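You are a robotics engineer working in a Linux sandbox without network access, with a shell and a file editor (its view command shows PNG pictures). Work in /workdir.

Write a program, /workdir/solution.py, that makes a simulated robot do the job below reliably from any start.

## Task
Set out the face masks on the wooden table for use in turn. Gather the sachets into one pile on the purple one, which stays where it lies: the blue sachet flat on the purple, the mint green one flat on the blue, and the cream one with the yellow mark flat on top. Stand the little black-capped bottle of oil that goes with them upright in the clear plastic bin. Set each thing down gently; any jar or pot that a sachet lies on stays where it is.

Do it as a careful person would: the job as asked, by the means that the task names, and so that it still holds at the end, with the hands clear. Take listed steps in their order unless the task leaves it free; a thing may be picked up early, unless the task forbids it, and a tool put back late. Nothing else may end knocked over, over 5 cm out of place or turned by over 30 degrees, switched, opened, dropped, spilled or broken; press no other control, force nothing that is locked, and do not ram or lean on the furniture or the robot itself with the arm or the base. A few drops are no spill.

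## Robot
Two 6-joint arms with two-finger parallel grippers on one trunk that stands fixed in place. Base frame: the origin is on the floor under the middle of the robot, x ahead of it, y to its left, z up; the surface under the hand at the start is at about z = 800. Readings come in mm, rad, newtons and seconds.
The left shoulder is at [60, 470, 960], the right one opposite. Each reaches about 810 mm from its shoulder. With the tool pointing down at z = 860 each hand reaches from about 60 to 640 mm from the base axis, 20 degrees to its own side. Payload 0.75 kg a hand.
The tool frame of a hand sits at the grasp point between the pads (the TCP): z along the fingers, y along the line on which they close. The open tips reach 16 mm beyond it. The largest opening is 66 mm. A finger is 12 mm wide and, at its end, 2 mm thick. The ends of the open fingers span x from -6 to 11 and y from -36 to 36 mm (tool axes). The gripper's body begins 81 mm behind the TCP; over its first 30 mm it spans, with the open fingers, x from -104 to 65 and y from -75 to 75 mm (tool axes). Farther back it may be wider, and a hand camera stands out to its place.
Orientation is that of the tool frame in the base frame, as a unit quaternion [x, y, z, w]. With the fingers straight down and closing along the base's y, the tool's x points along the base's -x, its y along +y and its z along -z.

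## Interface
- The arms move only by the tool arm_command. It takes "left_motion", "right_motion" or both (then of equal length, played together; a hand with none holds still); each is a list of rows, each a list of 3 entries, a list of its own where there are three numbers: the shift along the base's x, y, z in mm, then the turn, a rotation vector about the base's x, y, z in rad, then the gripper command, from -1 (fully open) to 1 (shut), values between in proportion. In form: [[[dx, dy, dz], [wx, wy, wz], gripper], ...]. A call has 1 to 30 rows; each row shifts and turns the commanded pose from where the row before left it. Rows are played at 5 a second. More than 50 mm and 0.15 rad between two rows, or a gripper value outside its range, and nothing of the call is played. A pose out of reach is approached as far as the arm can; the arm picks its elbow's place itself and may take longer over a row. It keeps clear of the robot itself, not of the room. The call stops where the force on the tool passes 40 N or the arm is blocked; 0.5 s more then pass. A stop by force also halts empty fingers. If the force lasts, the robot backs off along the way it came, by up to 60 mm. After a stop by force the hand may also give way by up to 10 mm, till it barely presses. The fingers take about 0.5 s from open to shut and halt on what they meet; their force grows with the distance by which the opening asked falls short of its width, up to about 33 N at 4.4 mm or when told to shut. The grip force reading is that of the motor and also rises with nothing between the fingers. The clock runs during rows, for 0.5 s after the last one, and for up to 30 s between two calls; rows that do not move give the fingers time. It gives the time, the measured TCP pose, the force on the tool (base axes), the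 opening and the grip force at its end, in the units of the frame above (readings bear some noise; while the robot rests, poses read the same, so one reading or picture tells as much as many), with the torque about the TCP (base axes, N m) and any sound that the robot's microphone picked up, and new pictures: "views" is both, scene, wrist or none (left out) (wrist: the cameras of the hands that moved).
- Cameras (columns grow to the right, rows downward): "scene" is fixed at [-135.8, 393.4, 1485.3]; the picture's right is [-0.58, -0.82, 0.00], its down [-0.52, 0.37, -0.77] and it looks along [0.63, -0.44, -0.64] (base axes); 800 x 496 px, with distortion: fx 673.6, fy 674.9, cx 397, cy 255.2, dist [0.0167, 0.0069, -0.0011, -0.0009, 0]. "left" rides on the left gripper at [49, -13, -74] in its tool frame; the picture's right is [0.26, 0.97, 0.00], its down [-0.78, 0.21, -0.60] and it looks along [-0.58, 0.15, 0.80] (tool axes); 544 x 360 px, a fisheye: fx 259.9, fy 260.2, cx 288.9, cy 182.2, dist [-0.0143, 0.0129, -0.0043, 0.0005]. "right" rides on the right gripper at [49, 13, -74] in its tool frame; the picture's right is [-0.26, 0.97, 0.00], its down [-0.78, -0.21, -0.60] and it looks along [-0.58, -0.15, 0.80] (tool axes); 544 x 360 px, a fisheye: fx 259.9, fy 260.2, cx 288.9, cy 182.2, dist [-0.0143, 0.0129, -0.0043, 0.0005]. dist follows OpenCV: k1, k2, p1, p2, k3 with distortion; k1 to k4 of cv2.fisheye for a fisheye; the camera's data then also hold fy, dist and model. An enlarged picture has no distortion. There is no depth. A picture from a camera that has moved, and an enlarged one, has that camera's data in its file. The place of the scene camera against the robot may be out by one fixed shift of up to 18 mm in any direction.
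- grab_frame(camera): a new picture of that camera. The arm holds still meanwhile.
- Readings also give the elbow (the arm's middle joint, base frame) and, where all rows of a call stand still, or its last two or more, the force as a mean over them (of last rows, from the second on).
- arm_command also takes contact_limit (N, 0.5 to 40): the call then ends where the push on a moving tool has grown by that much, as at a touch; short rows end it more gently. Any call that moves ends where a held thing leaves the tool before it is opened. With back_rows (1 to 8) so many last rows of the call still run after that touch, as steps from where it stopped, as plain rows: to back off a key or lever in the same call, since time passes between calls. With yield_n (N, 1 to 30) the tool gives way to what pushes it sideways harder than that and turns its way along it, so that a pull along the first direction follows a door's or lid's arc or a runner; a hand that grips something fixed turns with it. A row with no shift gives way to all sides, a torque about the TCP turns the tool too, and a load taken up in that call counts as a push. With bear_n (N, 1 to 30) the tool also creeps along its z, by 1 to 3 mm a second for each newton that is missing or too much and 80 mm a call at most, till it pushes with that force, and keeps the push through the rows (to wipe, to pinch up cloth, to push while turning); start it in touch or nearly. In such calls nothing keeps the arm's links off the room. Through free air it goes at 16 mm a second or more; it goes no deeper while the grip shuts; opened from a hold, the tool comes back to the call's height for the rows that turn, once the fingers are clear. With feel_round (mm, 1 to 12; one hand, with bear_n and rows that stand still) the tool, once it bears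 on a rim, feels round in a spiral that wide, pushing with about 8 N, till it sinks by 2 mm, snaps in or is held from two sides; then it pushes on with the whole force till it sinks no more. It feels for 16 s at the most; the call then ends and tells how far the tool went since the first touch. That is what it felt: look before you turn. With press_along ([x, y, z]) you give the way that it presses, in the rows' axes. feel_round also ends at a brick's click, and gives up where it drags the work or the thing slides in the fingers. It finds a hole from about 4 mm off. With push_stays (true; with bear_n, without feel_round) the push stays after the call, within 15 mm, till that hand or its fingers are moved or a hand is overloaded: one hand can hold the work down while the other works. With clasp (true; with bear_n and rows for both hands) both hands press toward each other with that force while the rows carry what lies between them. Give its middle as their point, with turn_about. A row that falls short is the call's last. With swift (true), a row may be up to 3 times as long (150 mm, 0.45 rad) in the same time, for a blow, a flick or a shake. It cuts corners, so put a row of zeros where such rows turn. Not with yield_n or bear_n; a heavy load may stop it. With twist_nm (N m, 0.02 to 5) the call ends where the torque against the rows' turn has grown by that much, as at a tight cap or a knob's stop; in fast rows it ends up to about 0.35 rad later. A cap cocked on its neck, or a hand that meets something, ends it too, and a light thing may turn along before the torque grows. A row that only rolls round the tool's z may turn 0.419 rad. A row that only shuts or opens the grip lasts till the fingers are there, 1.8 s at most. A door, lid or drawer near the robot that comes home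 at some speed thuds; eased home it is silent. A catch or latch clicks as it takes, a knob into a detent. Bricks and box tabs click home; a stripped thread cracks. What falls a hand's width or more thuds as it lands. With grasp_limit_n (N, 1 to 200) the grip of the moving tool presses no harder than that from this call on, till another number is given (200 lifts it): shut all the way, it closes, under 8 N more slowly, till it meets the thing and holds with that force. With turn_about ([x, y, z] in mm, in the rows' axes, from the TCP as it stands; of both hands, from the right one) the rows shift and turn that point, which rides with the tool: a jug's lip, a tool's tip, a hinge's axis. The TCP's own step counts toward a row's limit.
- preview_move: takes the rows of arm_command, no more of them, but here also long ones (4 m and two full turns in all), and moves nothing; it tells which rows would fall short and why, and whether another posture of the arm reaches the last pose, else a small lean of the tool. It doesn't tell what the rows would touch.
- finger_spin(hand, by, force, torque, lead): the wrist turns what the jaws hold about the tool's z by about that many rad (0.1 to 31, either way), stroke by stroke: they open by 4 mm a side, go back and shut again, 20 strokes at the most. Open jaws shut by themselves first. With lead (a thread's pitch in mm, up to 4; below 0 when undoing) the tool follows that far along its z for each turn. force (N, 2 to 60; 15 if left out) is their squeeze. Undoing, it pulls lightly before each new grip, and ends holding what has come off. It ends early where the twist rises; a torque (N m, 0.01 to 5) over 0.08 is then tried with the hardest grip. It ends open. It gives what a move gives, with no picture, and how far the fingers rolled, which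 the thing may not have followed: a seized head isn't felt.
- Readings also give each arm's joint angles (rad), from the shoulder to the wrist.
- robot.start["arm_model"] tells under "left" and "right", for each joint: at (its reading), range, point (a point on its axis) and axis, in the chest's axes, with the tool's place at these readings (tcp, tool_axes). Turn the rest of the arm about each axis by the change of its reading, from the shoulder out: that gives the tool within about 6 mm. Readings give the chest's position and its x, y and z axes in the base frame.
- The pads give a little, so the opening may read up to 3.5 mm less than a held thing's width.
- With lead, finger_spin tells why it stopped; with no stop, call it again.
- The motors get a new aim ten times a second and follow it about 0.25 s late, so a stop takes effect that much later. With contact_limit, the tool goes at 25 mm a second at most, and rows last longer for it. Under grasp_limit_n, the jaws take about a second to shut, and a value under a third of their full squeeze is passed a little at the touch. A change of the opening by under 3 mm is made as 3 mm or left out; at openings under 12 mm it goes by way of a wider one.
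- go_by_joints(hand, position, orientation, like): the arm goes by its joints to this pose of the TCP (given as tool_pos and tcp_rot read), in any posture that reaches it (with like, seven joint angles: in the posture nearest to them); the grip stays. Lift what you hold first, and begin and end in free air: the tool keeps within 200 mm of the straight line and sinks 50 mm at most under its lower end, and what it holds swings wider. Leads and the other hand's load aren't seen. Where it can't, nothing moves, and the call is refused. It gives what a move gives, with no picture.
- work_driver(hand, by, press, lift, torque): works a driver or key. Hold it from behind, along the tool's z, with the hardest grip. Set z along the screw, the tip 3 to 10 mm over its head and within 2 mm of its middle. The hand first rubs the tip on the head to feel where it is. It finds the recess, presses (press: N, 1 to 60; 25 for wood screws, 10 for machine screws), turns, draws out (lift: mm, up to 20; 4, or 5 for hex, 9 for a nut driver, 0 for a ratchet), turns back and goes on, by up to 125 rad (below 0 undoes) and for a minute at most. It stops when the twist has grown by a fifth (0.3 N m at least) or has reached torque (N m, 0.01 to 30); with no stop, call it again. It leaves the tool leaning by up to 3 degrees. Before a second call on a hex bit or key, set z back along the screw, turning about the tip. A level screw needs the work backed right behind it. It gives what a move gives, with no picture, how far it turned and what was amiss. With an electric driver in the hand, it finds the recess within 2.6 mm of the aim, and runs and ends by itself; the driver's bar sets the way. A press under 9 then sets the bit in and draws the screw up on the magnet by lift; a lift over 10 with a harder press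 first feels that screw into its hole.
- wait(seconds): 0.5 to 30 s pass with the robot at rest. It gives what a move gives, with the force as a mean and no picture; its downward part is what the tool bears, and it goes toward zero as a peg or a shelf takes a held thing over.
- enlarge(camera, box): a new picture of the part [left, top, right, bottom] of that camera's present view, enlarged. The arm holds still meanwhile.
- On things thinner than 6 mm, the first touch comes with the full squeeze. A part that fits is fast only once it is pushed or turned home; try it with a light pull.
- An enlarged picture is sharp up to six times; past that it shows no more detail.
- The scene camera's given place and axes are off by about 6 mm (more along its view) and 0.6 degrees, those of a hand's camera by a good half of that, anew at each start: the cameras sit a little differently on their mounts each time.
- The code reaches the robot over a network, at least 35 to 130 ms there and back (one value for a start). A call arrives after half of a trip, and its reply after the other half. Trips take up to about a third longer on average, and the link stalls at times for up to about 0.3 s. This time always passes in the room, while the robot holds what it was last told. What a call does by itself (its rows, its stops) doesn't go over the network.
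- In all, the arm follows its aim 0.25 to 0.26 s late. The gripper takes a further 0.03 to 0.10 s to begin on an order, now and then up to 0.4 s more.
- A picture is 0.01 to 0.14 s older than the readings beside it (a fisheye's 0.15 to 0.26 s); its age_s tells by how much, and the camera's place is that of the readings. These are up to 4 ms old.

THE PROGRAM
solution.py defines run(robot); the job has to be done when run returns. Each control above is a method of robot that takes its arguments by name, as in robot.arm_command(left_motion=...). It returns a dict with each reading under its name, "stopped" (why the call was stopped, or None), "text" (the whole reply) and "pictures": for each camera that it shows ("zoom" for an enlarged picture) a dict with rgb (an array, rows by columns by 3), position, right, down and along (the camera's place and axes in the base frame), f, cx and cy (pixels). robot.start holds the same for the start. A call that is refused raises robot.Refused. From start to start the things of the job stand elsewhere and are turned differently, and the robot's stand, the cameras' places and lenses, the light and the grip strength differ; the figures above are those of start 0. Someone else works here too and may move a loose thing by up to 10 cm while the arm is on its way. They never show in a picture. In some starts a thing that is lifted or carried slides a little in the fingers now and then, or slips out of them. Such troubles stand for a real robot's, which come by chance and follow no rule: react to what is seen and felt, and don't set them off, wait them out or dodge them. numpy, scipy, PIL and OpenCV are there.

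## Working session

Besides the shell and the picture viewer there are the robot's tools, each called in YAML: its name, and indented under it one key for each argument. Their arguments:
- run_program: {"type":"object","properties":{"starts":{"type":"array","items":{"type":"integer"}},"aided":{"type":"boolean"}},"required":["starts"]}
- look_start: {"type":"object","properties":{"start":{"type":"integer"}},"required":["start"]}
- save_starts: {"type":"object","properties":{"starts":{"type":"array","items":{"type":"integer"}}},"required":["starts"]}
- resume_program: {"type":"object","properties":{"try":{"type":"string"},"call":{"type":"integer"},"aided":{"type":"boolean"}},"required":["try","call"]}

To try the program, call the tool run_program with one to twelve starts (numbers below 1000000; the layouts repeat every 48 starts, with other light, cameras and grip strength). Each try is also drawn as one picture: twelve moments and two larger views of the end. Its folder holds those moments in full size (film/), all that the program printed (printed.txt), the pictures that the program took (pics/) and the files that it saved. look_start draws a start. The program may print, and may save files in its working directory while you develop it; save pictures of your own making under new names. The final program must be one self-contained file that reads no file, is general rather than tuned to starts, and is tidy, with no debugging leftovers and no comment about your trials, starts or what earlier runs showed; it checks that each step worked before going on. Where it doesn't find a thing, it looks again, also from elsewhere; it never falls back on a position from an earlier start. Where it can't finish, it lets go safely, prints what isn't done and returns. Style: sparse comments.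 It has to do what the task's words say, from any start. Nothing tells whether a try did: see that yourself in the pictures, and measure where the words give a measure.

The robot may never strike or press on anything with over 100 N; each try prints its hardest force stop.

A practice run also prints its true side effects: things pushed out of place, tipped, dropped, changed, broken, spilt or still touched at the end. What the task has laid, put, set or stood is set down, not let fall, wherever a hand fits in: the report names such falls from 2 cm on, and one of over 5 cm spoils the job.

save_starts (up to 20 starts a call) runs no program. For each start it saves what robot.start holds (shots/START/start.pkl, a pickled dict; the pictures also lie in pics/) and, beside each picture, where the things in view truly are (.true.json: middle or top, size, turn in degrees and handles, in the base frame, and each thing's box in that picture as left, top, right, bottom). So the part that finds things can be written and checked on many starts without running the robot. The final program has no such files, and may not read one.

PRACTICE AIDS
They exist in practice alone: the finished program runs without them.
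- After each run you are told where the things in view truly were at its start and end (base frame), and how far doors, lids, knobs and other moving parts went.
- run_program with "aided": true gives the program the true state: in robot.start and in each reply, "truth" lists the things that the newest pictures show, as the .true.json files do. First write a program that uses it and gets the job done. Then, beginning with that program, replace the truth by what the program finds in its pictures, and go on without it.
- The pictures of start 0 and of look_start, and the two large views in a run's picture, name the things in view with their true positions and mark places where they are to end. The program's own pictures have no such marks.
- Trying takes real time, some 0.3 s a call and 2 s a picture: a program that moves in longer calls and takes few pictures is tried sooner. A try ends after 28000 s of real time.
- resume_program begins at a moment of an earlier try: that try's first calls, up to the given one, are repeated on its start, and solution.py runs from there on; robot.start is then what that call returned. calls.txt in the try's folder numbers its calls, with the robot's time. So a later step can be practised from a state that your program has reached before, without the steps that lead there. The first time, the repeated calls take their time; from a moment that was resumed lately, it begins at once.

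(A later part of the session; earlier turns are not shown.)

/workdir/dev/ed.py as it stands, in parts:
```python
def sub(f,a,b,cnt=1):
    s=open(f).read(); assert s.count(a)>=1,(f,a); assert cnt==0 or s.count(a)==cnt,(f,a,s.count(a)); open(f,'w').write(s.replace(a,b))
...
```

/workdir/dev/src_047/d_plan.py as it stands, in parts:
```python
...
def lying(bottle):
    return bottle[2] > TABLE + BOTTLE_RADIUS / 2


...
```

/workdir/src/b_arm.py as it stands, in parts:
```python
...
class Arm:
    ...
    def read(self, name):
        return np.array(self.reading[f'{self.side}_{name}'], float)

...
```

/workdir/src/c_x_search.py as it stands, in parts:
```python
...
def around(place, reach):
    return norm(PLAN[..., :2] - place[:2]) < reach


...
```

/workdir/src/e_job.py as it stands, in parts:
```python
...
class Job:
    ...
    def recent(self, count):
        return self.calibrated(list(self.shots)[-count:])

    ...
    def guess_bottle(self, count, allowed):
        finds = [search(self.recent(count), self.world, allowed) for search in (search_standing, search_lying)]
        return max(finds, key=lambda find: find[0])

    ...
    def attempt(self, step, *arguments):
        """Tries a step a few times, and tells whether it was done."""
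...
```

```bash
cd /workdir; cat src/d_plan.py
```

```text
# ---------------------------------------------------------------- planning

Solid = namedtuple('Solid', 'place half radius hollow', defaults=(False,))
PLATFORM = Solid(np.array([-120., 0., 783., 0.]), np.array([300., 620., 50.]), 0.)


def box_skin(*spans, pitch=13.):
    axes = [np.linspace(a, b, int(abs(b - a) / pitch) + 2) for a, b in spans]
    grid = np.stack(np.meshgrid(*axes, indexing='ij'), -1)
    inner = np.zeros(grid.shape[:3], bool)
    inner[1:-1, 1:-1, 1:-1] = True
    return grid[~inner]


def body_skin(side):
    wrist = [[42 * np.cos(a), 42 * np.sin(a), z] for a in np.arange(16) * np.pi / 8 for z in range(-240, -140, 16)]
    return np.concatenate([box_skin((-23, 19), (-75, 75), (-99, -74)),
                           box_skin((-113, -42), (-22, 22), (-137, -90)),
                           box_skin((-42, 10), (-26, 26), (-137, -99)),
                           box_skin((19, 63), -OUTWARD[side] * np.array([4, 29]), (-98, -74)), wrist])


def finger_skin():
    tip = np.array([[x, y, TIP] for x in (-6, 0, 6) for y in (0, 2)])
    root = np.array([[x, y, -48] for x in (-28, 0, 26) for y in (6, 26)])
    return np.concatenate([*np.linspace(tip, root, 7), root - 13 * UP, root - 26 * UP])


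BODY = {side: body_skin(side) for side in SHOULDER}
FINGER = finger_skin()


def cylinder(centre, radius, height):
    return Solid(np.array([centre[0], centre[1], TABLE + height / 2, 0.]), np.array([radius, radius, height / 2]), radius)


def stand_under(place):
    return cylinder(place, STAND_RADIUS, place[2] - SACHET[2] - TABLE)


def slab(place):
    """A sachet, thickened downwards so that nothing planned slips through it."""
    return Solid(place - [0, 0, 10, 0], SACHET + 10 * UP, 8.)


def clearance(points, solids):
    points = points.reshape(-1, 3)
    points = points[points[:, 2] < TABLE + 150]
    least = 50.
    for solid in solids:
        local = np.abs((points - solid.place[:3]) @ about(2, solid.place[3]))
        local = local[(local < solid.half + least).all(1)]
        if len(local):
            sideways = rim_distance(local, solid.half, solid.radius)
            if solid.hollow:
                sideways = np.abs(sideways + 3) - 3
            gaps = np.stack([sideways, local[:, 2] - solid.half[2]], 1)
            least = min(least, (norm(np.maximum(gaps, 0)) + np.minimum(gaps.max(1), 0)).min())
    return least


def squeeze(margin, least, ample, give=0.):
    """The cost of a margin: nothing when ample, 10 at the least, then steeply more for as far as things give."""
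    return np.inf if margin < least - give else 10 * (max(ample - margin, 0) / (ample - least)) ** 2 + max(least - margin, 0)


def room_cost(side, joints, openings, solids, ample=22):
    elbow, wrist, axes = links(side, joints)
    tcp = wrist + HAND * axes[..., 2]
    finger = FINGER + np.multiply.outer(openings / 2, [0, 1, 0])[:, None]
    fingers = np.concatenate([finger, finger * [1, -1, 1]], 1) @ np.swapaxes(axes, 1, 2) + tcp[:, None]
    body = BODY[side] @ np.swapaxes(axes, 1, 2) + tcp[:, None]
    forearm = np.linspace(wrist, elbow, 8) - 40 * UP
    cost = squeeze(body[..., 2].min() - TABLE, 6, 16)
    if np.isfinite(cost):
        cost += max(squeeze(clearance(part, solids), 4, ample, give) for part, give in ((body, 0), (forearm, 0), (fingers, 7)))
    return cost


def way_cost(hold, way, solids):
    way = refine(way, 20, .15)
    joints, span = inverse(hold.side, *poses(hold, way))
    if len(way) > 1 and np.abs(np.diff(joints, axis=0)).max() > 1.1:
        return np.inf
    cost = (squeeze(600 - span.max(), 0, 25) + squeeze(joints[:, 4].min(), .2, .45)
            + squeeze(min((joints - LOW).min(), (HIGH - joints).min()), .08, .25))
    return cost + room_cost(hold.side, joints, way[:, 5], solids) if np.isfinite(cost) else cost


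def cheapest(options, count=1):
    """The best of (prior cost, function giving further cost and result), working out as few as possible."""
    found = []
    for prior, work_out in sorted(options, key=lambda option: option[0]):
        if len(found) >= count and prior >= found[count - 1][0]:
            break
        cost, result = work_out()
        if np.isfinite(cost):
            found = sorted(found + [(prior + cost, result)], key=lambda item: item[0])
    return found[:count]


def bearing(side, point):
    return np.arctan2(point[1] - SHOULDER[side][1], point[0] - SHOULDER[side][0])


def within_reach(hold, point, span=575.):
    """The waypoint, drawn level towards the shoulder if the arm would be stretched there."""
    tcp, axes = poses(hold, point)
    wrist = tcp - HAND * axes[:, 2] - SHOULDER[hold.side]
    excess = norm(wrist[:2]) - np.sqrt(max(span ** 2 - wrist[2] ** 2, 0))
    return shifted(point, -max(excess, 0) * level(np.arctan2(wrist[1], wrist[0])))


def carry(hold, start, end, solids):
    """The cheaper way round from one raised waypoint to another: its cost and the whole turns added to the heading."""
    near = start[3] + wrap(end[3] - start[3])
    ways = []
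    for heading in (near, near - 2 * np.pi * np.sign(near - start[3])):
        way = refine([start, np.r_[end[:3], heading, end[4:]]], 60, .4)
        way = np.array([start] + [within_reach(hold, point) for point in way[1:]])
        ways.append((way_cost(hold, way, solids) + .5 * abs(heading - start[3]), way))
    return min(ways, key=lambda item: item[0])


Grasp = namedtuple('Grasp', 'hold angle pitch hang draw')
Lay = namedtuple('Lay', 'turn pitch hang slide offset')
SHEET = np.stack(np.meshgrid(np.linspace(-79, 79, 14), np.linspace(-57.5, 57.5, 11), 0.), -1).reshape(-1, 3)
BITE, SLIP = 33., 3.


def spans(angle):
    """On a line through a sachet's middle, how far the rim and the pinch lie behind, and the foremost point ahead."""
    shares = np.abs(level(angle)[:2]) + 1e-9
    rim = min(*SACHET[:2] / shares, 95)
    return rim, rim - BITE, (SACHET[:2] - 4) @ shares + 4


def draw_needed(angle, place, stand):
    """How far a sachet has to be drawn off its stand for a finger to fit under it by the whole bite."""
    draw = STAND_RADIUS + 2.5 - spans(angle)[1] - (stand - place)[:3] @ level(place[3] + angle)
    return draw if draw > 2 else 0.


def carry_height(grasp):
    return TABLE + 125 + sum(spans(grasp.angle)[1:])


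def pinch_way(grasp, place, back):
    """Waypoints that put one finger under a sachet's rim, up to `back` from its middle, and raise the rim."""
    heading, rim = place[3] + grasp.angle, spans(grasp.angle)[0]
    ahead = level(heading)
    across = ahead * np.sin(grasp.pitch) + UP * np.cos(grasp.pitch)

    def lower_tip(forward, rise, opening):
        return waypoint(place[:3] + ahead * (forward - back) + UP * rise + across * opening / 2, heading, grasp.pitch, opening)

    inside = lower_tip(0, -8 - (rim - back) * np.tan(grasp.pitch - 5 * DEG) - .15 * (rim - SACHET[1]), 46)
    return np.array([shifted(inside, -ahead * (rim - back + 12)), inside, lower_tip(-1.5, 2, 26), lower_tip(1, 16, 14)])


def grasp_way(grasp, place):
    """Waypoints from above to the first pinch (0 to 5), and on up till the sachet hangs."""
    heading, (_, back, front) = place[3] + grasp.angle, spans(grasp.angle)
    ahead, entry = level(heading), pinch_way(grasp, place, back + grasp.draw)
    pinch = place[:3] - ahead * (back + grasp.draw)
    tipped = waypoint(pinch + UP * .7 * (back + grasp.draw + STAND_RADIUS) + ahead * 14, heading, grasp.pitch + 16 * DEG, PINCH)
    hanging = waypoint(pinch + UP * (back + front + 36) + ahead * 20, heading, grasp.hang, PINCH)
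    high = shifted(hanging, UP * max(carry_height(grasp) - hanging[2], 0))
    return np.array([within_reach(grasp.hold, shifted(entry[0], UP * 130 - ahead * 25)), shifted(entry[0], UP * 60 - ahead * 8),
                     *entry, tipped, within_reach(grasp.hold, hanging), within_reach(grasp.hold, high)])


def draw_way(grasp, place):
    """Waypoints that draw the pinched sachet back (0, 1), let it down (to 4) and take it more deeply."""
    back, draw = spans(grasp.angle)[1], -grasp.draw * level(place[3] + grasp.angle)
    first, second = pinch_way(grasp, place, back + grasp.draw), pinch_way(grasp, place + np.r_[draw, 0], back)
    held = opened(first[3], PINCH)
    return np.array([held, shifted(held, 1.3 * draw - 6 * UP), shifted(first[2], 1.2 * draw), shifted(second[1], draw), *second[1:]])


def droop(pitch):
    return np.interp(pitch / DEG, (30, 40, 70, 85), (48, 55, 80, 90)) * DEG


def glide(grasp, lay, pile):
    """How far the first sachet, let go steeply by a long side, glides on over the smooth purple one."""
    return np.interp(lay.pitch / DEG, (47, 57), (4, 18)) * np.sin(grasp.angle) ** 4 * (pile[2] < TABLE + 2 * SACHET[2])


def lay_way(grasp, lay, pile):
    """Waypoints that land the hanging sachet's far edge on the pile and swing it down flat, and its slope at each."""
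    heading, (_, back, front) = pile[3] + lay.turn, spans(grasp.angle)
    ahead, steepest = level(heading), droop(lay.hang)
    far, free = pile[:3] + lay.offset + ahead * (front - glide(grasp, lay, pile)) + UP * 7, back + front + SLIP

    def at(slope, short, length=free):
        pitch = np.interp(slope, (30 * DEG, steepest), (lay.pitch, lay.hang))
        return waypoint(far - ahead * (short + length * np.cos(slope)) + UP * length * np.sin(slope), heading, pitch, PINCH)

    slopes = np.r_[np.linspace(steepest, 30 * DEG, 4), np.linspace(30 * DEG, np.arcsin(25 / free), 4)[1:]]
    shorts = lay.slide * np.array([1, 1, 1, 1, .3, 0, 0]) + np.array([1, 1, 1, 1, 2, 3, 4]) * lay.pitch * 1.5
    near = within_reach(grasp.hold, at(steepest, shorts[0], free + 55), 590)
    high = within_reach(grasp.hold, shifted(near, UP * (carry_height(grasp) - near[2])))
    return np.array([high, near, *map(at, slopes, shorts)]), np.r_[steepest, steepest, slopes]


def release_way(hold, last):
    ahead, pitch = level(last[3]), last[4]
    loose = opened(shifted(last, 12 * (ahead * np.sin(pitch) + UP * np.cos(pitch))), 24)
    drawn = shifted(loose, -ahead * (BITE + 4) - 12 * UP)
    return np.array([last, loose, drawn, shifted(drawn, UP * 70 - ahead * 15), within_reach(hold, shifted(drawn, UP * 150 - ahead * 20))])


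def sheet_points(grasp, way, slopes):
    grid = SHEET @ about(2, grasp.angle) + [spans(grasp.angle)[1], 0, 0]
    rows = refine(np.c_[way[:, :4], slopes], 15, .15)
    return grid @ np.swapaxes(about(2, rows[:, 3]) @ about(1, rows[:, 4]), 1, 2) + rows[:, None, :3]


def leeway(side, pile, solids):
    """Small shifts of a lay, away from what hems the pile in or towards the arm, and their costs."""
    angles = np.arange(16) * np.pi / 8
    ring = np.r_[pile[:2], TABLE + 50] + [42 * level(angle) for angle in angles]
    away = angles[np.argmax([clearance(ring + 20 * level(angle), solids) for angle in angles])]
    shifts = [(0, 0), (12, away), (20, away), (20, away - .8), (20, away + .8), (32, away), (-13, bearing(side, pile))]
    return [(length * level(angle), length ** 2 / 42) for length, angle in shifts]


def lay_options(grasp, pile, solids):
    def arc(lay):
        way, slopes = lay_way(grasp, lay, pile)
        cost = way_cost(grasp.hold, way[2:3], solids)
        if np.isfinite(cost):
            cost = squeeze(clearance(sheet_points(grasp, way, slopes), solids), 0, 18, 7)
        if np.isfinite(cost):
            cost += way_cost(grasp.hold, np.r_[way, release_way(grasp.hold, way[-1])[1:]], solids)
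        return cost, lay

    def work_out(lay):
        found = []
        if np.isfinite(way_cost(grasp.hold, release_way(grasp.hold, lay_way(grasp, lay, pile)[0][-1])[:3], solids)):
            found = cheapest([(slide / 4.5 + 1.5 * (hang < 60 * DEG), partial(arc, lay._replace(hang=hang, slide=slide)))
                              for hang, slide in product({68 * DEG, lay.pitch + DEG}, (0, 20, 45))])
        return found[0] if found else (np.inf, None)

    options, side = [], grasp.hold.side
    for aside, (pitch, strain), (offset, shift_cost) in product(
            range(-100, 101, 10), ((38, 0), (47, .5), (57, 2), (67, 7)), leeway(side, pile, solids)):
        lay = Lay(bearing(side, pile) + aside * DEG - pile[3], pitch * DEG, pitch * DEG, 0, offset)
        askew = abs(wrap(lay.turn - grasp.angle, np.pi)) / DEG
        options.append((.12 * min(askew, 50) + strain + shift_cost, partial(work_out, lay)))
    return options


def plan_lay(grasp, pile, solids):
    found = cheapest(lay_options(grasp, pile, solids))
    if not found:
        raise Trouble('there is no way to lay the sachet on the pile')
    return found[0][1]


def plan_sachet(place, stand, pile, around_place, around_pile, failed):
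    def grasps(hold, angle):
        def work_out(grasp):
            way = np.r_[grasp_way(grasp, place)[:6], draw_way(grasp, place), grasp_way(grasp, place)[6:]]
            return way_cost(hold, way, around_place) + squeeze(BITE - grasp.draw, 11, 17), grasp

        return [(abs(pitch - 20) / 4 + (70 - hang) / 12,
                 partial(work_out, Grasp(hold, turned, pitch * DEG, hang * DEG, draw_needed(turned, place, stand))))
                for turned, pitch, hang in product((angle, angle + np.pi), (16, 20, 24, 29, 34), (70, 55, 42))]

    def work_out(hold, angle):
        best = np.inf, None
        takes = cheapest(grasps(hold, angle), 4)
        lays = cheapest(lay_options(takes[0][1], pile, around_pile), 4) if takes else []
        for (take_cost, grasp), (lay_cost, lay) in product(takes, lays):
            if take_cost + lay_cost < best[0]:
                cost = carry(hold, grasp_way(grasp, place)[-1], lay_way(grasp, lay, pile)[0][0], around_pile)[0]
                best = min(best, (take_cost + lay_cost + cost, (grasp, lay)), key=lambda item: item[0])
        return best

    angles = {90: 0, 78: 2, 102: 2, 66: 4, 114: 4, 0: 4, 14: 6, 166: 6, 36: 7, 144: 7}
    options = []
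    for side, camera, (angle, prior) in product(SHOULDER, (1, -1), angles.items()):
        hold, angle = Hold(side, -camera * OUTWARD[side] * np.pi / 2), angle * DEG
        repeats = sum(old.hold == hold and abs(wrap(old.angle - angle, np.pi)) < 5 * DEG for old in failed)
        options.append((prior + (camera < 0) + 6 * repeats, partial(work_out, hold, angle)))
    found = cheapest(options)
    if not found:
        raise Trouble('there is no way to take the sachet to the pile')
    return found[0][1]


Reach = namedtuple('Reach', 'hold heading pitch offset')
ON_THE_SPOT = np.zeros((1, 3))
IN_THE_BIN = np.array([[x, y, 0.] for x in (0, -25, 25, -50, 50) for y in (0, -25, 25)])


def lying(bottle):
    return bottle[2] > TABLE + BOTTLE_RADIUS / 2


def bottle_way(reach, place, slanted=False):
    """Waypoints down, or along the fingers, to where they are round a bottle at an offset from a place."""
    height = 28 + 12 * np.cos(reach.pitch)
    heading, pitch, offset, opening = reach.heading, reach.pitch, reach.offset + height * UP, 58
    if lying(place):
        offset, opening = np.array([height, 0, 2 + 6 * np.cos(pitch)]), 46
        heading, pitch = place[3] + reach.hold.roll % np.pi, pitch + 90 * DEG
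    along = level(heading) * np.cos(pitch) - UP * np.sin(pitch)
    grip = waypoint(placed(place, offset) + TIP * along, heading, pitch, opening)
    near, far = (-85 * along, 30 * UP - 140 * along) if slanted else (90 * UP, 160 * UP)
    return np.array([within_reach(reach.hold, shifted(grip, far)), shifted(grip, near), grip])


def reach_options(hold, pitch, place, offsets, solids, slanted):
    def work_out(reach):
        return way_cost(hold, np.r_[bottle_way(reach, place, slanted), bottle_way(reach, place)[1::-1]], solids), reach

    ahead = bearing(hold.side, place)
    return [(abs(aside) / 25 + norm(offset) / 8, partial(work_out, Reach(hold, ahead + aside * DEG, pitch, offset)))
            for aside, offset in product([0] if lying(place) else range(-90, 91, 15), offsets)]


def plan_put(take, goal, offsets, solids):
    found = cheapest(reach_options(take.hold, take.pitch, goal, offsets, solids, False))
    if not found:
        raise Trouble('there is no way to set the bottle down')
    return found[0][1]


def plan_bottle(foot, goal, offsets, solids, failed=()):
    """The cost of taking the bottle to a goal, and how to reach for it."""
    def work_out(hold, pitch):
        takes = cheapest(reach_options(hold, pitch, foot, ON_THE_SPOT, solids, True))
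        puts = cheapest(reach_options(hold, pitch, goal, offsets, solids, False)) if takes else []
        if not puts:
            return np.inf, None
        (take_cost, take), (put_cost, put) = takes[0], puts[0]
        cost = carry(hold, bottle_way(take, foot)[0], bottle_way(put, goal)[0], solids)[0]
        repeats = sum(old.hold == hold and old.pitch == pitch for old in failed)
        return take_cost + put_cost + cost + 6 * repeats, take

    rolls, pitches = (0, np.pi), (85, 72, 60, 50, 40)
    if lying(goal):
        rolls, pitches = (0, np.pi, np.pi / 2, -np.pi / 2), (0, -18, 18)
    elif lying(foot):
        pitches = (60, 50, 40) if offsets is IN_THE_BIN else (60, 50, 40, 32, 25)
    found = cheapest([(1.5 * rank + abs(roll), partial(work_out, Hold(side, roll), pitch * DEG))
                      for side, roll, (rank, pitch) in product(SHOULDER, rolls, enumerate(pitches))])
    return found[0] if found else (np.inf, None)


def plan_relay(foot, goal, spots, solids, failed):
    """The cost, a reach and a free place at which to leave the bottle: for the other hand, or, if fallen, turned."""
    def work_out(stop, onward, offsets):
        cost, reach = plan_bottle(foot, stop, ON_THE_SPOT, solids, failed)
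        if np.isfinite(cost):
            cost += plan_bottle(stop, onward, offsets, solids)[0]
        return cost, (reach, stop)

    room = np.array([clearance(spot + [[0, 0, 5], [0, 0, 45]], solids) for spot in spots])
    spots, room = spots[room > 38], room[room > 38]
    stretch = np.maximum(*(norm(spots - shoulder) for shoulder in SHOULDER.values()))
    options = []
    for rank, spot in enumerate(spots[np.argsort(stretch - 4 * room)[:40:4]]):
        options.append((5 * rank, partial(work_out, np.r_[spot, 0], goal, IN_THE_BIN)))
        for yaw in np.array([180, 135, 225, 90, 270]) * DEG if lying(foot) else ():
            stop = np.r_[spot + BOTTLE_RADIUS * UP - BOTTLE_HEIGHT / 2 * level(yaw), yaw]
            options.append((5 * rank + 40, partial(work_out, stop, np.r_[spot, 0], ON_THE_SPOT)))
    found = cheapest(options)
    return (found[0][0], *found[0][1]) if found else (np.inf, None, None)


def viewpoints(side, target, distance):
    """The cost, side and joint angles of postures in which a hand's camera has the target in clear view."""
    hold, found = Hold(side, 0), []
    for pitch, aside, farther in product((88, 76, 64, 52), (0, 35, -35), (0, 50, 100)):
        point = waypoint(np.zeros(3), bearing(side, target) + aside * DEG, pitch * DEG, 66)
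        axes = poses(hold, point)[1]
        sight = axes @ [-.22, 0, .975]
        point[:3] = target - sight * (distance + farther) - axes @ [49, -13 * OUTWARD[side], -74 - TIP]
        if point[2] > TABLE + 150:
            cost = way_cost(hold, point[None], ()) + (88 - pitch) / 6 + abs(aside) / 12 + farther / 20
            found.append((cost, side, inverse(side, *poses(hold, point))[0]))
    return [view for view in found if np.isfinite(view[0])]
```

```bash
cd /workdir; cat src/e_job.py
```

```text
# ---------------------------------------------------------------- the job

OVERVIEW = ((400, 220), (570, 170), (420, -10), (380, -150), (510, -170))
WIDER = ((300, 80), (640, 20), (330, 340), (560, 350), (330, -280), (720, 200), (450, 480), (470, -320))
TRIES, KEPT_SHOTS = 4, 12
RAISED = TABLE + 30


class Job:
    def __init__(self, robot):
        self.world, self.shots = World(), deque(maxlen=KEPT_SHOTS)
        self.hints, self.sightings = {}, {name: [] for name in ORDER}
        self.stands, self.piled = {}, ['purple']
        self.arms = {side: Arm(robot, side) for side in SHOULDER}
        self.out, self.load, self.stop, self.bin_checked, self.failed = set(SHOULDER), None, None, False, []
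        self.failures = Trouble, robot.Refused

    def solids(self, without=None):
        world = self.world
        solids = [PLATFORM] + [stand for name, stand in self.stands.items() if name != without]
        for name, place in world.sachets.items():
            if name != without and (name not in self.piled or without == 'bottle'):
                solids += [slab(place), stand_under(place)]
        if 'bottle' in world.known and without != 'bottle':
            solids.append(cylinder(world['bottle'], BOTTLE_RADIUS, BOTTLE_HEIGHT))
        if 'bin' in world.known:
            solids.append(Solid(world['bin'], BIN, 16., without == 'bottle'))
        return solids

    def park(self, side):
        rest = waypoint([290, 540 * OUTWARD[side], 1090], 15 * DEG * OUTWARD[side], 80 * DEG, 66)
        self.arms[side].swing(inverse(side, *poses(Hold(side, 0), rest))[0], 66, self.solids())
        self.out.discard(side)

    def use(self, side):
        for other in self.out - {side}:
            self.park(other)
        self.out.add(side)
        return self.arms[side]

    def begin(self, hold, point):
        """Brings an empty hand to the raised first point of a way."""
        arm = self.use(hold.side)
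        arm.swing(arm.solve(hold, point[None])[0], point[5], self.solids())
        return arm

    def convey(self, point):
        """Brings the laden hand to a raised point."""
        hold = self.load.hold
        arm = self.arms[hold.side]
        arm.slack[:] = 0
        if not arm.anchored:
            arm.anchor()
        arm.go(hold, carry(hold, arm.point(hold), opened(point, arm.opening), self.solids())[1], 20)
        if self.bottle_lost():
            raise Trouble('the bottle has left the fingers')
        return arm

    def bottle_lost(self):
        return isinstance(self.load, Reach) and self.arms[self.load.hold.side].read('width') < 8

    # ---- looking

    def identify(self, shot, name):
        """Looks for a sachet all over a picture."""
        layer, slack = self.piled.index(name) if name in self.piled else 0, shot.slack
        heights = TABLE + SACHET[2] + np.array([2 * SACHET[2] * layer, *STAND_HEIGHTS * (name != 'purple')])
        for score, place in search_sachet(shot, name, heights, self.world.sachets):
            low = name in self.piled and place[2] < RAISED
            doubt = [30, 30, .5 if low else 20, .4]
            if score < .25:
                return
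            self.hints[name] = max(self.hints.get(name, (0,)), (score, *place[:3]))
            trial = self.world.copy()
            trial.put(name, place, doubt)
            fitting = trial.update(shot, list(trial.sachets))[name]
            found, sides, sure = trial[name], by_side(np.isin(np.arange(len(EDGE)), fitting)) > .25, False
            if score > .45 and abs(found[2] - place[2]) < 10 and len(fitting) >= 45 and sides.sum() >= 3:
                again = any(norm((eye - shot.eye)[:2]) > 100 and norm((old - found)[:3]) < 10 for eye, old in self.sightings[name])
                sure = again or shot.bounds(name, trial.sachets, sides, not low)
                self.sightings[name].append((shot.eye, found))
            shot.slack = slack
            shot.calibrate(self.world[shot.side])
            if sure:
                self.world.put(name, found, doubt)
                return

    def forget(self, name):
        self.hints[name], self.sightings[name] = (.3, *self.world[name][:3]), []
        self.world.known.discard(name)

    def misses(self, shot, name, sachets, fitting, least):
        """Whether a picture shows a sachet not to be at its place, which a held one might merely hide."""
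        poor = fitting < least * max(shot.open_edge(name, sachets), 36)
        if self.load:
            return poor and shot.share(shot.wood(), name, sachets) > .15
        return poor or shot.tint(name, sachets) < .35

    def look(self, arm, watch=None, least=.4, seek=()):
        """Takes a picture into the estimate. A watched sachet may have shifted, and is forgotten if it has gone."""
        shot = arm.shoot()
        shot.calibrate(self.world[arm.side])
        if isinstance(self.load, Grasp):
            point = arm.point(self.load.hold)
            blank(shot.clear, shot.pixels(sheet_points(self.load, point[None], droop(point[4:5]))), 12)
        self.world.aim(shot)
        for name in seek:
            if name not in self.world.known:
                self.identify(shot, name)
        worlds = [self.world.copy()]
        if watch:
            worlds.append(self.world.copy())
            worlds[1].put(watch, self.world[watch], [15, 15, 3, .2])
        fits, first = [], shot.slack
        for world in worlds:
            shot.slack = first
            shot.calibrate(world[arm.side])
            fits.append((len(world.update(shot, list(world.sachets)).get(watch, ())), shot.slack))
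        moved = fits[-1][0] > 1.15 * fits[0][0] + 6
        world, (fitting, shot.slack) = worlds[moved], fits[moved]
        shot.calibrate(world[arm.side])
        if watch and self.misses(shot, watch, world.sachets, fitting, least):
            self.forget(watch)
            return False
        self.world, arm.offsets, arm.slack = world, world[arm.side][:6], shot.slack[:3].copy()
        self.shots.append(shot)
        return True

    def view(self, target, distance=340., choice=0, **options):
        """Looks at a point with the handiest camera, or with the laden hand's from somewhere above."""
        if self.load:
            hold, spot = self.load.hold, target[:2] + 60 * level(2.4 * choice)[:2]
            here, ahead = self.arms[hold.side].point(hold), bearing(hold.side, spot)
            points = [np.r_[spot - 40 * level(heading)[:2], here[2], heading, here[4:]] for heading in ahead + np.arange(-2, 3) * .7]
            cost, way = min((carry(hold, here, point, self.solids()) for point in points), key=lambda way: way[0])
            if np.isfinite(cost):
                self.look(self.convey(way[-1]), **options)
            return
        views = [(cost + 3 * (side not in self.out), side, joints)
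                 for side in SHOULDER for cost, side, joints in viewpoints(side, np.array(target, float), distance)]
        if views:
            _, side, joints = sorted(views, key=lambda view: view[0])[choice % len(views)]
            arm = self.use(side)
            arm.swing(joints - arm.offsets, 66, self.solids())
            self.look(arm, **options)

    def calibrated(self, shots):
        for shot in shots:
            shot.calibrate(self.world[shot.side])
        return shots

    def recent(self, count):
        return self.calibrated(list(self.shots)[-count:])

    def find_sachet(self, name):
        spots = iter(OVERVIEW + WIDER)
        for attempt in range(18):
            if name in self.world.known:
                return self.world[name]
            hint = self.hints.pop(name, None)
            if hint and attempt % 4 < 3:
                self.view(hint[1:], 380, 3 * (attempt % 4) + attempt // 4, seek=[name])
            else:
                self.view([*next(spots, OVERVIEW[0]), TABLE + 30], 400, seek=[name])
        raise Trouble(f'the {name} sachet is not to be seen')

    def check_sachet(self, name):
        if name in self.world.known:
            self.view(self.world[name][:3], 300, watch=name)
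        return self.find_sachet(name)

    def spot_bottle(self, guess, least):
        """Tells whether the newest picture has the bottle about at a place, and notes where."""
        search = search_lying if lying(guess) else search_standing
        score, place = search(self.recent(1), self.world, around(guess, 16))
        if score > least:
            self.world.put_beside('bottle', place)
        else:
            self.world.known.discard('bottle')
        return score > least

    def guess_bottle(self, count, allowed):
        finds = [search(self.recent(count), self.world, allowed) for search in (search_standing, search_lying)]
        return max(finds, key=lambda find: find[0])

    def find_bottle(self):
        """Looks at the bottle's place, then round about; it takes several views to tell standing from fallen."""
        guess, untried = self.world['bottle'], self.world.table > 0
        spots = [guess[:2], guess[:2], *(guess[:2] + 60 * level(2.1 * step)[:2] for step in range(3)), *OVERVIEW, *WIDER[:4]]
        for attempt, spot in enumerate(spots):
            if 'bottle' not in self.world.known:
                self.view([*spot, TABLE + 50], 400, attempt)
                score, guess = self.guess_bottle(1, untried)
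                if score < .5:
                    continue
                untried &= ~around(guess, 30)
                for step in range(3):
                    self.view([*(guess[:3] + 60 * level(2.1 * step))[:2], TABLE + 50], 380, step)
                guess = self.guess_bottle(3, around(guess, 120))[1]
            self.view([*guess[:2], TABLE + 70], 300, attempt)
            if self.spot_bottle(guess, .58):
                return self.world['bottle']
        raise Trouble('the bottle is not to be seen')

    def find_bin(self):
        """Looks at the bin from three places at a time till it shows twice in the same place."""
        for attempt in range(4):
            for step, offset in enumerate(([0, 0, 0], [45, 45, 0], [0, -60, 0])):
                self.view(self.world['bin'][:3] + offset, 300, 2 * attempt + step)
            last, place = self.world['bin'], search_bin(self.recent(3), self.world.sachets, around(self.world['bin'], 140))[1]
            self.world.put_beside('bin', place)
            if norm((place - last)[:2]) < 14 and abs(wrap(place[3] - last[3], np.pi)) < 8 * DEG:
                return
        raise Trouble('the bin is not to be made out')

    def survey(self):
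        self.use('left')
        for spot in OVERVIEW:
            self.view([*spot, TABLE + 30], 400, seek=ORDER)
        overview = self.recent(len(OVERVIEW))
        for name in ORDER:
            with suppress(Trouble):
                self.find_sachet(name)
        shots = self.calibrated(overview + [shot for shot in self.shots if shot not in overview])
        self.world.table = tabletop(shots, self.world.sachets)
        self.world.put_beside('bottle', search_standing(shots, self.world)[1])
        self.world.put_beside('bin', search_bin(shots, self.world.sachets, self.world.table > 0)[1])

    # ---- the sachets

    def pile(self):
        """Where the pile takes the next sachet: between the middles of its lowest and its uppermost one."""
        first, last = self.world[self.piled[0]], self.world[self.piled[-1]]
        return np.r_[(first[:2] + last[:2]) / 2, TABLE + SACHET[2] * (2 * len(self.piled) - 1), first[3]]

    def pick(self, name, grasp):
        def way():
            return grasp_way(grasp, self.world[name])

        arm, hold = self.begin(grasp.hold, way()[0]), grasp.hold
        for step, least in enumerate((.4, .25)):
            if not self.look(arm, name, least):
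                raise Trouble(f'the {name} sachet is not where it was')
            arm.go(hold, way()[step:step + 2], exact=step > 0)
        self.look(arm)
        place = self.world[name]
        take, draw = grasp_way(grasp, place), draw_way(grasp, place)
        self.stands.setdefault(name, stand_under(place))
        self.forget(name)
        arm.go(hold, take[2:4], 8, exact=True)
        arm.go(hold, take[3:6], 4)
        if grasp.draw:
            arm.pinch()
            arm.go(hold, draw[:2], 4)
            arm.go(hold, draw[1:5], 4, exact=True)
            arm.go(hold, draw[4:], 4)
        arm.pinch()
        self.load = grasp
        arm.go(hold, opened(take[5:], PINCH))
        self.look(arm)
        if self.shots[-1].tint(name, {name: place}) > .65:
            self.load = None
            raise Trouble(f'the {name} sachet has stayed on its stand')

    def withdraw(self, last):
        """Opens the fingers and draws them out from under the laid sachet."""
        hold, self.load = self.load.hold, None
        arm, away = self.arms[hold.side], release_way(hold, last)
        arm.go(hold, away[:2], 6)
        arm.go(hold, away[1:3], 5)
        arm.go(hold, away[2:], 15)

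    def lay(self, name, lay, least):
        def way():
            return lay_way(grasp, lay, self.pile())[0]

        def look():
            seen, change = self.look(arm, self.piled[-1], least), self.pile() - planned
            if not seen or norm(change[:2]) > 12 or abs(change[3]) > 6 * DEG:
                raise Trouble('the pile is not where it was')

        grasp, planned = self.load, self.pile()
        arm = self.convey(way()[0])
        look()
        arm.go(grasp.hold, way()[:2])
        look()
        down = way()[1:]
        arm.go(grasp.hold, down, 8, exact=True)
        self.world.put(name, self.pile() + [0, 0, 2 * SACHET[2], lay.turn - grasp.angle], [12, 12, 1, .15])
        self.piled.append(name)
        self.withdraw(down[-1])

    def fetch(self, name):
        place, solids = self.world[name], self.solids(name)
        stand = self.stands.get(name, stand_under(place))
        grasp, lay = plan_sachet(place, stand.place, self.pile(), solids, solids + [stand], self.failed)
        self.failed.append(grasp)
        self.pick(name, grasp)
        self.lay(name, lay, .45)

    def stack(self, name):
        if name not in self.piled:
            self.find_sachet(self.piled[-1])
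            if self.load:
                self.lay(name, plan_lay(self.load, self.pile(), self.solids()), 0)
            elif self.find_sachet(name)[2] > RAISED:
                self.fetch(name)
            else:
                self.piled.append(name)
        place = self.check_sachet(name)
        if place[2] > RAISED:
            self.piled.pop()
            raise Trouble(f'the {name} sachet is still on its stand')
        if not lies_within(place, self.world[self.piled[-2]], SACHET):
            raise Trouble(f'the {name} sachet lies off the pile')

    # ---- the bottle

    def bin_floor(self):
        return self.world['bin'] + [0, 0, BIN_FLOOR - BIN[2], 0]

    def take_bottle(self, reach):
        arm, hold = self.begin(reach.hold, bottle_way(reach, self.world['bottle'], True)[0]), reach.hold
        for step in range(2):
            self.look(arm)
            if not self.spot_bottle(self.world['bottle'], .38):
                raise Trouble('the bottle is not where it was')
            arm.go(hold, bottle_way(reach, self.world['bottle'], True)[step:step + 2], 8, exact=True)
        arm.grip(2 * BOTTLE_RADIUS + 6)
        arm.grip(0)
        arm.pause()
        if not -4.5 < arm.read('width') - 2 * BOTTLE_RADIUS < .5:
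            arm.grip(58, 6)
            self.world.known.discard('bottle')
            raise Trouble('the fingers are not well round the bottle')
        self.load = reach
        arm.go(hold, opened(bottle_way(reach, self.world['bottle'])[::-1], 0), 10)

    def put_bottle(self, stop):
        """Sets the bottle down at a stop, or without one in the bin; by touch, as it may have slid in the fingers."""
        goal, offsets = (self.bin_floor(), IN_THE_BIN) if stop is None else (stop, ON_THE_SPOT)
        hold, reach = self.load.hold, plan_put(self.load, goal, offsets, self.solids('bottle'))
        way = opened(bottle_way(reach, goal), 0)
        arm = self.convey(way[0])
        self.look(arm)
        if stop is None and not self.bin_checked:
            self.bin_checked = True
            if norm((search_bin(self.recent(1), self.world.sachets, around(goal, 140))[1] - goal)[:2]) > 16:
                self.find_bin()
                return self.put_bottle(stop)
        arm.go(hold, way[:2], 8)
        if arm.lower(hold, way[2]) > 58 or self.bottle_lost():
            raise Trouble('the bottle found no footing')
        self.world.put_beside('bottle', np.r_[placed(goal, reach.offset), goal[3]])
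        self.load = None
        arm.release()

    def stand_bottle(self):
        self.bin_checked = False
        self.find_bin()
        if self.load:
            self.put_bottle(self.stop)
        for leg in range(5):
            foot, goal, solids = self.find_bottle(), self.bin_floor(), self.solids('bottle')
            if not lying(foot) and lies_within(foot, goal, BIN - BOTTLE_RADIUS):
                return
            ways = [(*plan_bottle(foot, goal, IN_THE_BIN, solids, self.failed), None)]
            if ways[0][0] > 22 + 12 * leg:
                spots = bare_table(self.recent(KEPT_SHOTS), self.world.sachets, 78)
                ways.append(plan_relay(foot, goal, spots, solids, self.failed))
            _, reach, self.stop = min(ways, key=lambda way: way[0])
            if reach is None:
                raise Trouble('there is no way to take the bottle to the bin')
            self.failed.append(reach)
            self.take_bottle(reach)
            self.failed.pop()
            self.put_bottle(self.stop)
        raise Trouble('the bottle has not come to stand in the bin')

    # ---- setbacks

    def back_off(self):
        if self.bottle_lost():
            self.world.put_beside('bottle', np.r_[self.arms[self.load.hold.side].true_pose()[0][:2], TABLE, 0])
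            self.world.known.discard('bottle')
            self.load = None
        for side in self.out:
            arm = self.arms[side]
            tcp, axes = arm.true_pose()
            height = carry_height(self.load) if isinstance(self.load, Grasp) else TABLE + 190
            if tcp[2] < height - 20:
                with suppress(*self.failures):
                    if not self.load:
                        arm.grip(max(arm.opening, 14))
                        arm.shift(-70 * axes[:, 2], 6)
                    arm.shift((height + 15 - arm.true_pose()[0][2]) * UP, 10)

    def lay_aside(self):
        """Lays the held sachet where the pile last lay, or else on the bare table."""
        grasp, solids = self.load, self.solids()
        here, spots = self.arms[grasp.hold.side].point(grasp.hold), bare_table(self.recent(KEPT_SHOTS), self.world.sachets, 150)
        spots = spots[np.argsort(norm(spots - here[:3]))[:160:8]]
        for place in [self.pile(), *(np.r_[spot + SACHET[2] * UP, 0] for spot in spots)]:
            with suppress(Trouble):
                way = lay_way(grasp, plan_lay(grasp, place, solids), place)[0]
                self.convey(way[0]).go(grasp.hold, way, 8)
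                return self.withdraw(way[-1])

    def let_go(self):
        """Sets down what is held at a safe place, or else on the spot."""
        load, hold = self.load, self.load.hold
        arm = self.arms[hold.side]
        with suppress(*self.failures):
            if isinstance(load, Grasp):
                self.lay_aside()
            else:
                self.put_bottle(self.world['bottle'])
        if self.load:
            self.load = None
            with suppress(*self.failures):
                here, height = arm.point(hold), sum(spans(load.angle)[1:]) if isinstance(load, Grasp) else 15
                arm.lower(hold, shifted(here, (TABLE + height - here[2]) * UP))
            with suppress(*self.failures):
                arm.release()

    def attempt(self, step, *arguments):
        """Tries a step a few times, and tells whether it was done."""
        self.failed = []
        for _ in range(TRIES):
            try:
                step(*arguments)
                return True
            except self.failures as trouble:
                print('Setback:', trouble)
                self.back_off()
        if self.load:
            self.let_go()
        return False

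    def do(self):
        """Returns what is left undone."""
        undone, ready = [], self.attempt(self.survey)
        for name in ORDER[1:]:
            if undone or not (ready and self.attempt(self.stack, name)):
                undone.append(f'the {name} sachet is not on the pile')
        if not (ready and self.attempt(self.stand_bottle)):
            undone.append('the bottle does not stand in the bin')
        for side in list(self.out):
            self.attempt(self.park, side)
        return undone


def run(robot):
    undone = Job(robot).do()
    print('Not done: ' + '; '.join(undone) if undone else 'Done: the sachets are piled and the bottle stands in the bin.')
```

```bash
cd /workdir; cat dev/mk.sh; echo ----; cat dev/spy.py; echo ----; cat dev/topple.py; echo ----; cat dev/hook.py; echo ----; cat dev/shift.py; echo ----; cat dev/only_bottle.py; echo ----; cat dev/offs.py; echo ---; cat dev/ed.py; ls runs | tail -40
```

```text
#!/bin/bash
cd /workdir; cat src/[a-y]_*.py "$@" dev/hook.py > solution.py; python -m py_compile solution.py
----


def _spy():
    S=type('S',(),{})()
    def wrapm(cls,name,before=None,after=None):
        f=getattr(cls,name)
        def g(self,*a,**k):
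            if before: before(self,*a,**k)
            r=f(self,*a,**k)
            if after: after(self,r,*a,**k)
            return r
        setattr(cls,name,g)
    def look(self,r,arm,watch=None,least=.4,**kw):
        w=self.world
        TAP.mark('look',side=arm.side,kw=dict(kw,watch=watch,load=bool(self.load)),ok=r,mean=w.mean.copy(),known=set(w.known),slack=self.shots[-1].slack,spread=w.spread.copy())
    wrapm(Job,'look',after=look)
    def misses(self,r,shot,name,sa,fitting,least):
        f=fitting/max(shot.open_edge(name,sa),36)
        if f<.5 or r: print('<%s%.2f w%.2f?%d>'%(name[:2],f,shot.share(shot.wood(),name,sa),TAP.n),end='')
    wrapm(Job,'misses',after=misses)
    wrapm(Job,'survey',after=lambda self,r: print('views',len(self.shots),end=''))
    def pick(self,name,g):
        print('\n'+name[:2],'%s%s f%d p%d'%(g.hold.side[0],'u' if g.hold.roll*OUTWARD[g.hold.side]<0 else 'd',round(g.angle/DEG)%180,round(g.pitch/DEG)),end=' ')
        TAP.mark('pick',name=name,grasp=tuple(g[1:]))
    wrapm(Job,'pick',pick)
    def lay(self,name,l,least):
        S.job=self; S.h=self.world['purple'][3]+l.turn; S.g=self.load; S.yaw=S.h-self.load.angle; S.first=True; S.off=l.offset
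        print('>%+d p%d/%d s%d'%(round(wrap(S.h)/DEG),round(l.pitch/DEG),round(l.hang/DEG),l.slide)+' o%d'%round(norm(l.offset))*int(norm(l.offset)>0),end=' ')
    wrapm(Job,'lay',lay)
    def check(self,r,name):
        t=(self.world['purple']+self.world[self.piled[-2]])/2+np.r_[S.off,0]; e=((self.world[name]-t)[:3]@about(2,S.h))[:2]; tw=wrap(self.world[name][3]-S.yaw,np.pi)/DEG
        print('(%d %d t%d)'%(*e.round(),round(tw)),end=' ')
        if S.first: TAP.mark('laid',name=name,e=e,tw=tw,angle=S.g.angle,side=S.g.hold.side,roll=S.g.hold.roll)
        S.first=False
    wrapm(Job,'check_sachet',after=check)
    wrapm(Job,'take_bottle',lambda self,r: print('\nbottle %s p%d'%(r.hold.side[0],round(r.pitch/DEG)),end=' '),lambda self,_,r: print('w%.1f'%self.arms[r.hold.side].read('width'),end=' '))
    wrapm(Arm,'lower',after=lambda self,r,*a: print('w%.1f dz%.0f'%(self.read('width'),r),end=' '))
    wrapm(Shot,'tint',after=lambda self,r,name,sa: print('T%.2f'%r,end=' ') if len(sa)==1 and not r<.2 else 0)
    _play=Arm.play
    def play(self,aims):
        if 'left the tool' in (self.reading.get('stopped') or '') and self.opening==PINCH: print('~%d'%TAP.n,end=' ')
        _play(self,aims)
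    Arm.play=play
    wrapm(Arm,'pinch',after=lambda self,r: print('w%.1f/%d'%(self.read('width'),self.read('finger_force')),end=' '))
    wrapm(Job,'back_off',lambda self: print('@%d'%TAP.n,end=' '))
_spy()
----


_sb=Job.stand_bottle
def _stand(self):
    if not getattr(self,'toppled',0):
        self.toppled=1
        foot=self.find_bottle(); rng=np.random.default_rng(int(abs(self.arms['left'].robot.start['left_ft_force'][0]*1e3+foot[0]*77+foot[1]*1234)))
        for k in range(40):
            yaw=rng.uniform(0,2*np.pi); side=rng.choice(['left','right']); hold=Hold(str(side),0); h=bearing(hold.side,foot)
            P=lambda d,z: waypoint(np.r_[foot[:2],TABLE+z]+d*level(yaw),h,85*DEG,0)
            way=np.array([P(-35,190),P(-35,62),P(28,62),P(28,190)])
            if way_cost(hold,way,self.solids('bottle'))<12: break
        arm=self.begin(hold,way[0]); arm.go(hold,way[:2],exact=True); arm.go(hold,way[1:3],5); arm.go(hold,way[2:]); arm.grip(66)
        print('\nTOPPLE %d'%(yaw/DEG),end=' ')
    _sb(self)
Job.stand_bottle=_stand
_fb=Job.find_bottle
def _find(self):
    r=_fb(self); T=[t for t in TAP.truth or [] if t['name']=='oil dropper bottle']
    mid=r[:3]+(40*level(r[3]) if lying(r) else 40*UP)
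    print('[%s %s err %s #%d]'%('L%d'%(r[3]/DEG) if lying(r) else 'S',mid[:2].round(),(mid-T[0]['centre']).round() if T else '?',TAP.n),end=' '); return r
Job.find_bottle=_find
----


import pickle as _pk, time as _time, traceback as _tb
class _Tap:
    def __init__(s, robot):
        s._r = robot; s.start = robot.start; s.Refused = robot.Refused; s.log = []; s.n = 0; s.truth = robot.start.get('truth')
    def mark(s, tag, **kw): s.log.append(dict(call='mark', tag=tag, n=s.n, **kw))
    def __getattr__(s, name):
        f = getattr(s._r, name)
        def call(**kw):
            r = f(**kw); s.n += 1
            d = {k: v for k, v in r.items() if k != 'pictures'}
            d['pictures'] = {c: {k: v for k, v in p.items() if k != 'rgb'} for c, p in (r.get('pictures') or {}).items()}
            d.update(call=name, kw=kw, n=s.n); s.log.append(d)
            if r.get('truth'): s.truth = r['truth']
            return r
        return call
_run = run
def run(robot):
    global TAP
    np.set_printoptions(suppress=True, precision=2, linewidth=200)
    TAP = _Tap(robot); TAP.mark('start', **{k: v for k, v in robot.start.items() if k not in ('pictures', 'arm_model', 'text')})
    try: _run(TAP)
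    except Trouble as e: print('TROUBLE',TAP.n,e)
    except Exception: print(_tb.format_exc()[-400:])
    finally: import resource; print('M%d'%(resource.getrusage(0).ru_maxrss/1024),end=''); _pk.dump(TAP.log, open('log.pkl', 'wb'))
----


def _shifts():
    done=set(); R={}
    def bump(self,name,tag):
        if tag in done: return
        done.add(tag); rng=R.setdefault(0,np.random.default_rng(int(abs(self.world['purple'][0]*1e3))))
        d=rng.uniform(25,100)*level(rng.uniform(0,6.28)); t=0 if name=='bottle' else rng.uniform(-.5,.5)
        self.world.mean[SLOTS[name]]+=np.r_[d,t]; print('{%s %d %d}'%(name[:3],norm(d),t/DEG),end=' ')
    def pre(m,f):
        g=getattr(Job,m)
        def h(self,*a): f(self,*a); return g(self,*a)
        setattr(Job,m,h)
    pre('lay',lambda s,n,l,le: bump(s,'purple','p'))
    pre('pick',lambda s,n,g: n=='cream' and bump(s,n,'c'))
    pre('take_bottle',lambda s,r: bump(s,'bottle','b'))
    pre('put_bottle',lambda s,st: st is None and bump(s,'bin','n'))
_shifts()
----


def _do(self):
    self.use('left'); self.survey()
    for i in range(2):
        try: return self.stand_bottle()
        except Trouble as e:
            print('T:',e)
            if 'where it was' not in str(e): return
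Job.do=_do
_play=Arm.play
def play(self,aims,openings,**o):
    if o or not(15<self.read('width')<33 and max(openings)==0): return _play(self,aims,openings,**o)
    for i in range(0,len(aims),2):
        w=self.read('width'); _play(self,aims[i:i+2],openings[i:i+2])
        if abs(self.read('width')-w)>.6: print('<w %.1f at z %.0f>'%(self.read('width'),self.read('tool_pos')[2]),end=' ')
Arm.play=play
----
exec(open('/workdir/dev/lib.py').read())
import re
R=[]
for d in sorted(glob.glob('runs/0*_start*')):
    k,s=map(int,re.findall(r'\d+',d))
    if k<int(sys.argv[1]) or not os.path.exists(d+'/log.pkl'): continue
    try: L=pickle.load(open(d+'/log.pkl','rb'))
    except Exception: continue
    M=[r for r in L if r['call']=='mark' and r['tag']=='look']
    if not M or not all(M[-1]['mean'][SLOTS[n]][2]<830 for n in ORDER): continue
    P=np.array([M[-1]['mean'][SLOTS[n]] for n in ORDER]); R.append([k,s,*norm(np.diff(P[:,:2],axis=0)),norm(P[1:,:2]-P[0,:2]).max(),*np.abs(wrap(np.diff(P[:,3]),np.pi))/DEG])
R=np.array(R); print(len(R)); print(np.percentile(R[:,2:],[50,80,90,95,100],axis=0).round()); print(R[R[:,2:5].max(1)>float(sys.argv[2])].round().astype(int))
---
def sub(f,a,b,cnt=1):
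    s=open(f).read(); assert s.count(a)>=1,(f,a); assert cnt==0 or s.count(a)==cnt,(f,a,s.count(a)); open(f,'w').write(s.replace(a,b))
def cut(f,a,b,new=''):
    s=open(f).read(); i=s.index(a); j=s.index(b,i); open(f,'w').write(s[:i]+new+s[j:])
A,B,V,W,X,D,J=['/workdir/src/'+n+'.py' for n in 'a_geom b_arm c_vision c_world c_x_search d_plan e_job'.split()]
046_start202
047_start23
047_start25
047_start41
047_start42
047_start45
047_start7
048_start0
048_start23
048_start25
048_start41
048_start42
048_start45
049_start0
049_start23
049_start41
050_start336
050_start337
050_start338
050_start339
050_start340
050_start341
050_start342
050_start343
050_start344
050_start345
050_start346
050_start377
056_start344
056_start5025
056_start5033
056_start5037
056_start5039
056_start5047
056_start5056
056_start5072
056_start5075
056_start5077
056_start5081
056_start5088
```

```bash
cd /workdir; python - <<'E'
exec(open('dev/ed.py').read())
sub(J,"""                guess = self.guess_bottle(3, around(guess, 120))[1]
""","""                score, guess = self.guess_bottle(3, around(guess, 120))
                if score < .4:
                    continue
""")
E
cat > dev/gscore.py <<'E'


_gb=Job.guess_bottle
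def _g(self,count,allowed):
    r=_gb(self,count,allowed); print('g%d:%.2f%s'%(count,r[0],'L' if lying(r[1]) else 'S'),end=' '); return r
Job.guess_bottle=_g
_spb=Job.spot_bottle
def _s(self,guess,least):
    sc=(search_lying if lying(guess) else search_standing)(self.recent(1), self.world, around(guess, 16))[0]
    print('s:%.2f'%sc,end=' ')
    return _spb(self,guess,least)
Job.spot_bottle=_s
E
cat dev/nobottle.py; cat > dev/justbottle.py <<'E'


def _do(self):
    self.attempt(self.survey)
    ok=self.attempt(self.stand_bottle)
    for side in list(self.out): self.attempt(self.park, side)
    return [] if ok else ['bottle']
Job.do=_do
E
dev/mk.sh dev/spy.py dev/gscore.py dev/topple.py dev/justbottle.py
```

```text
Job.stand_bottle=lambda self: None
```

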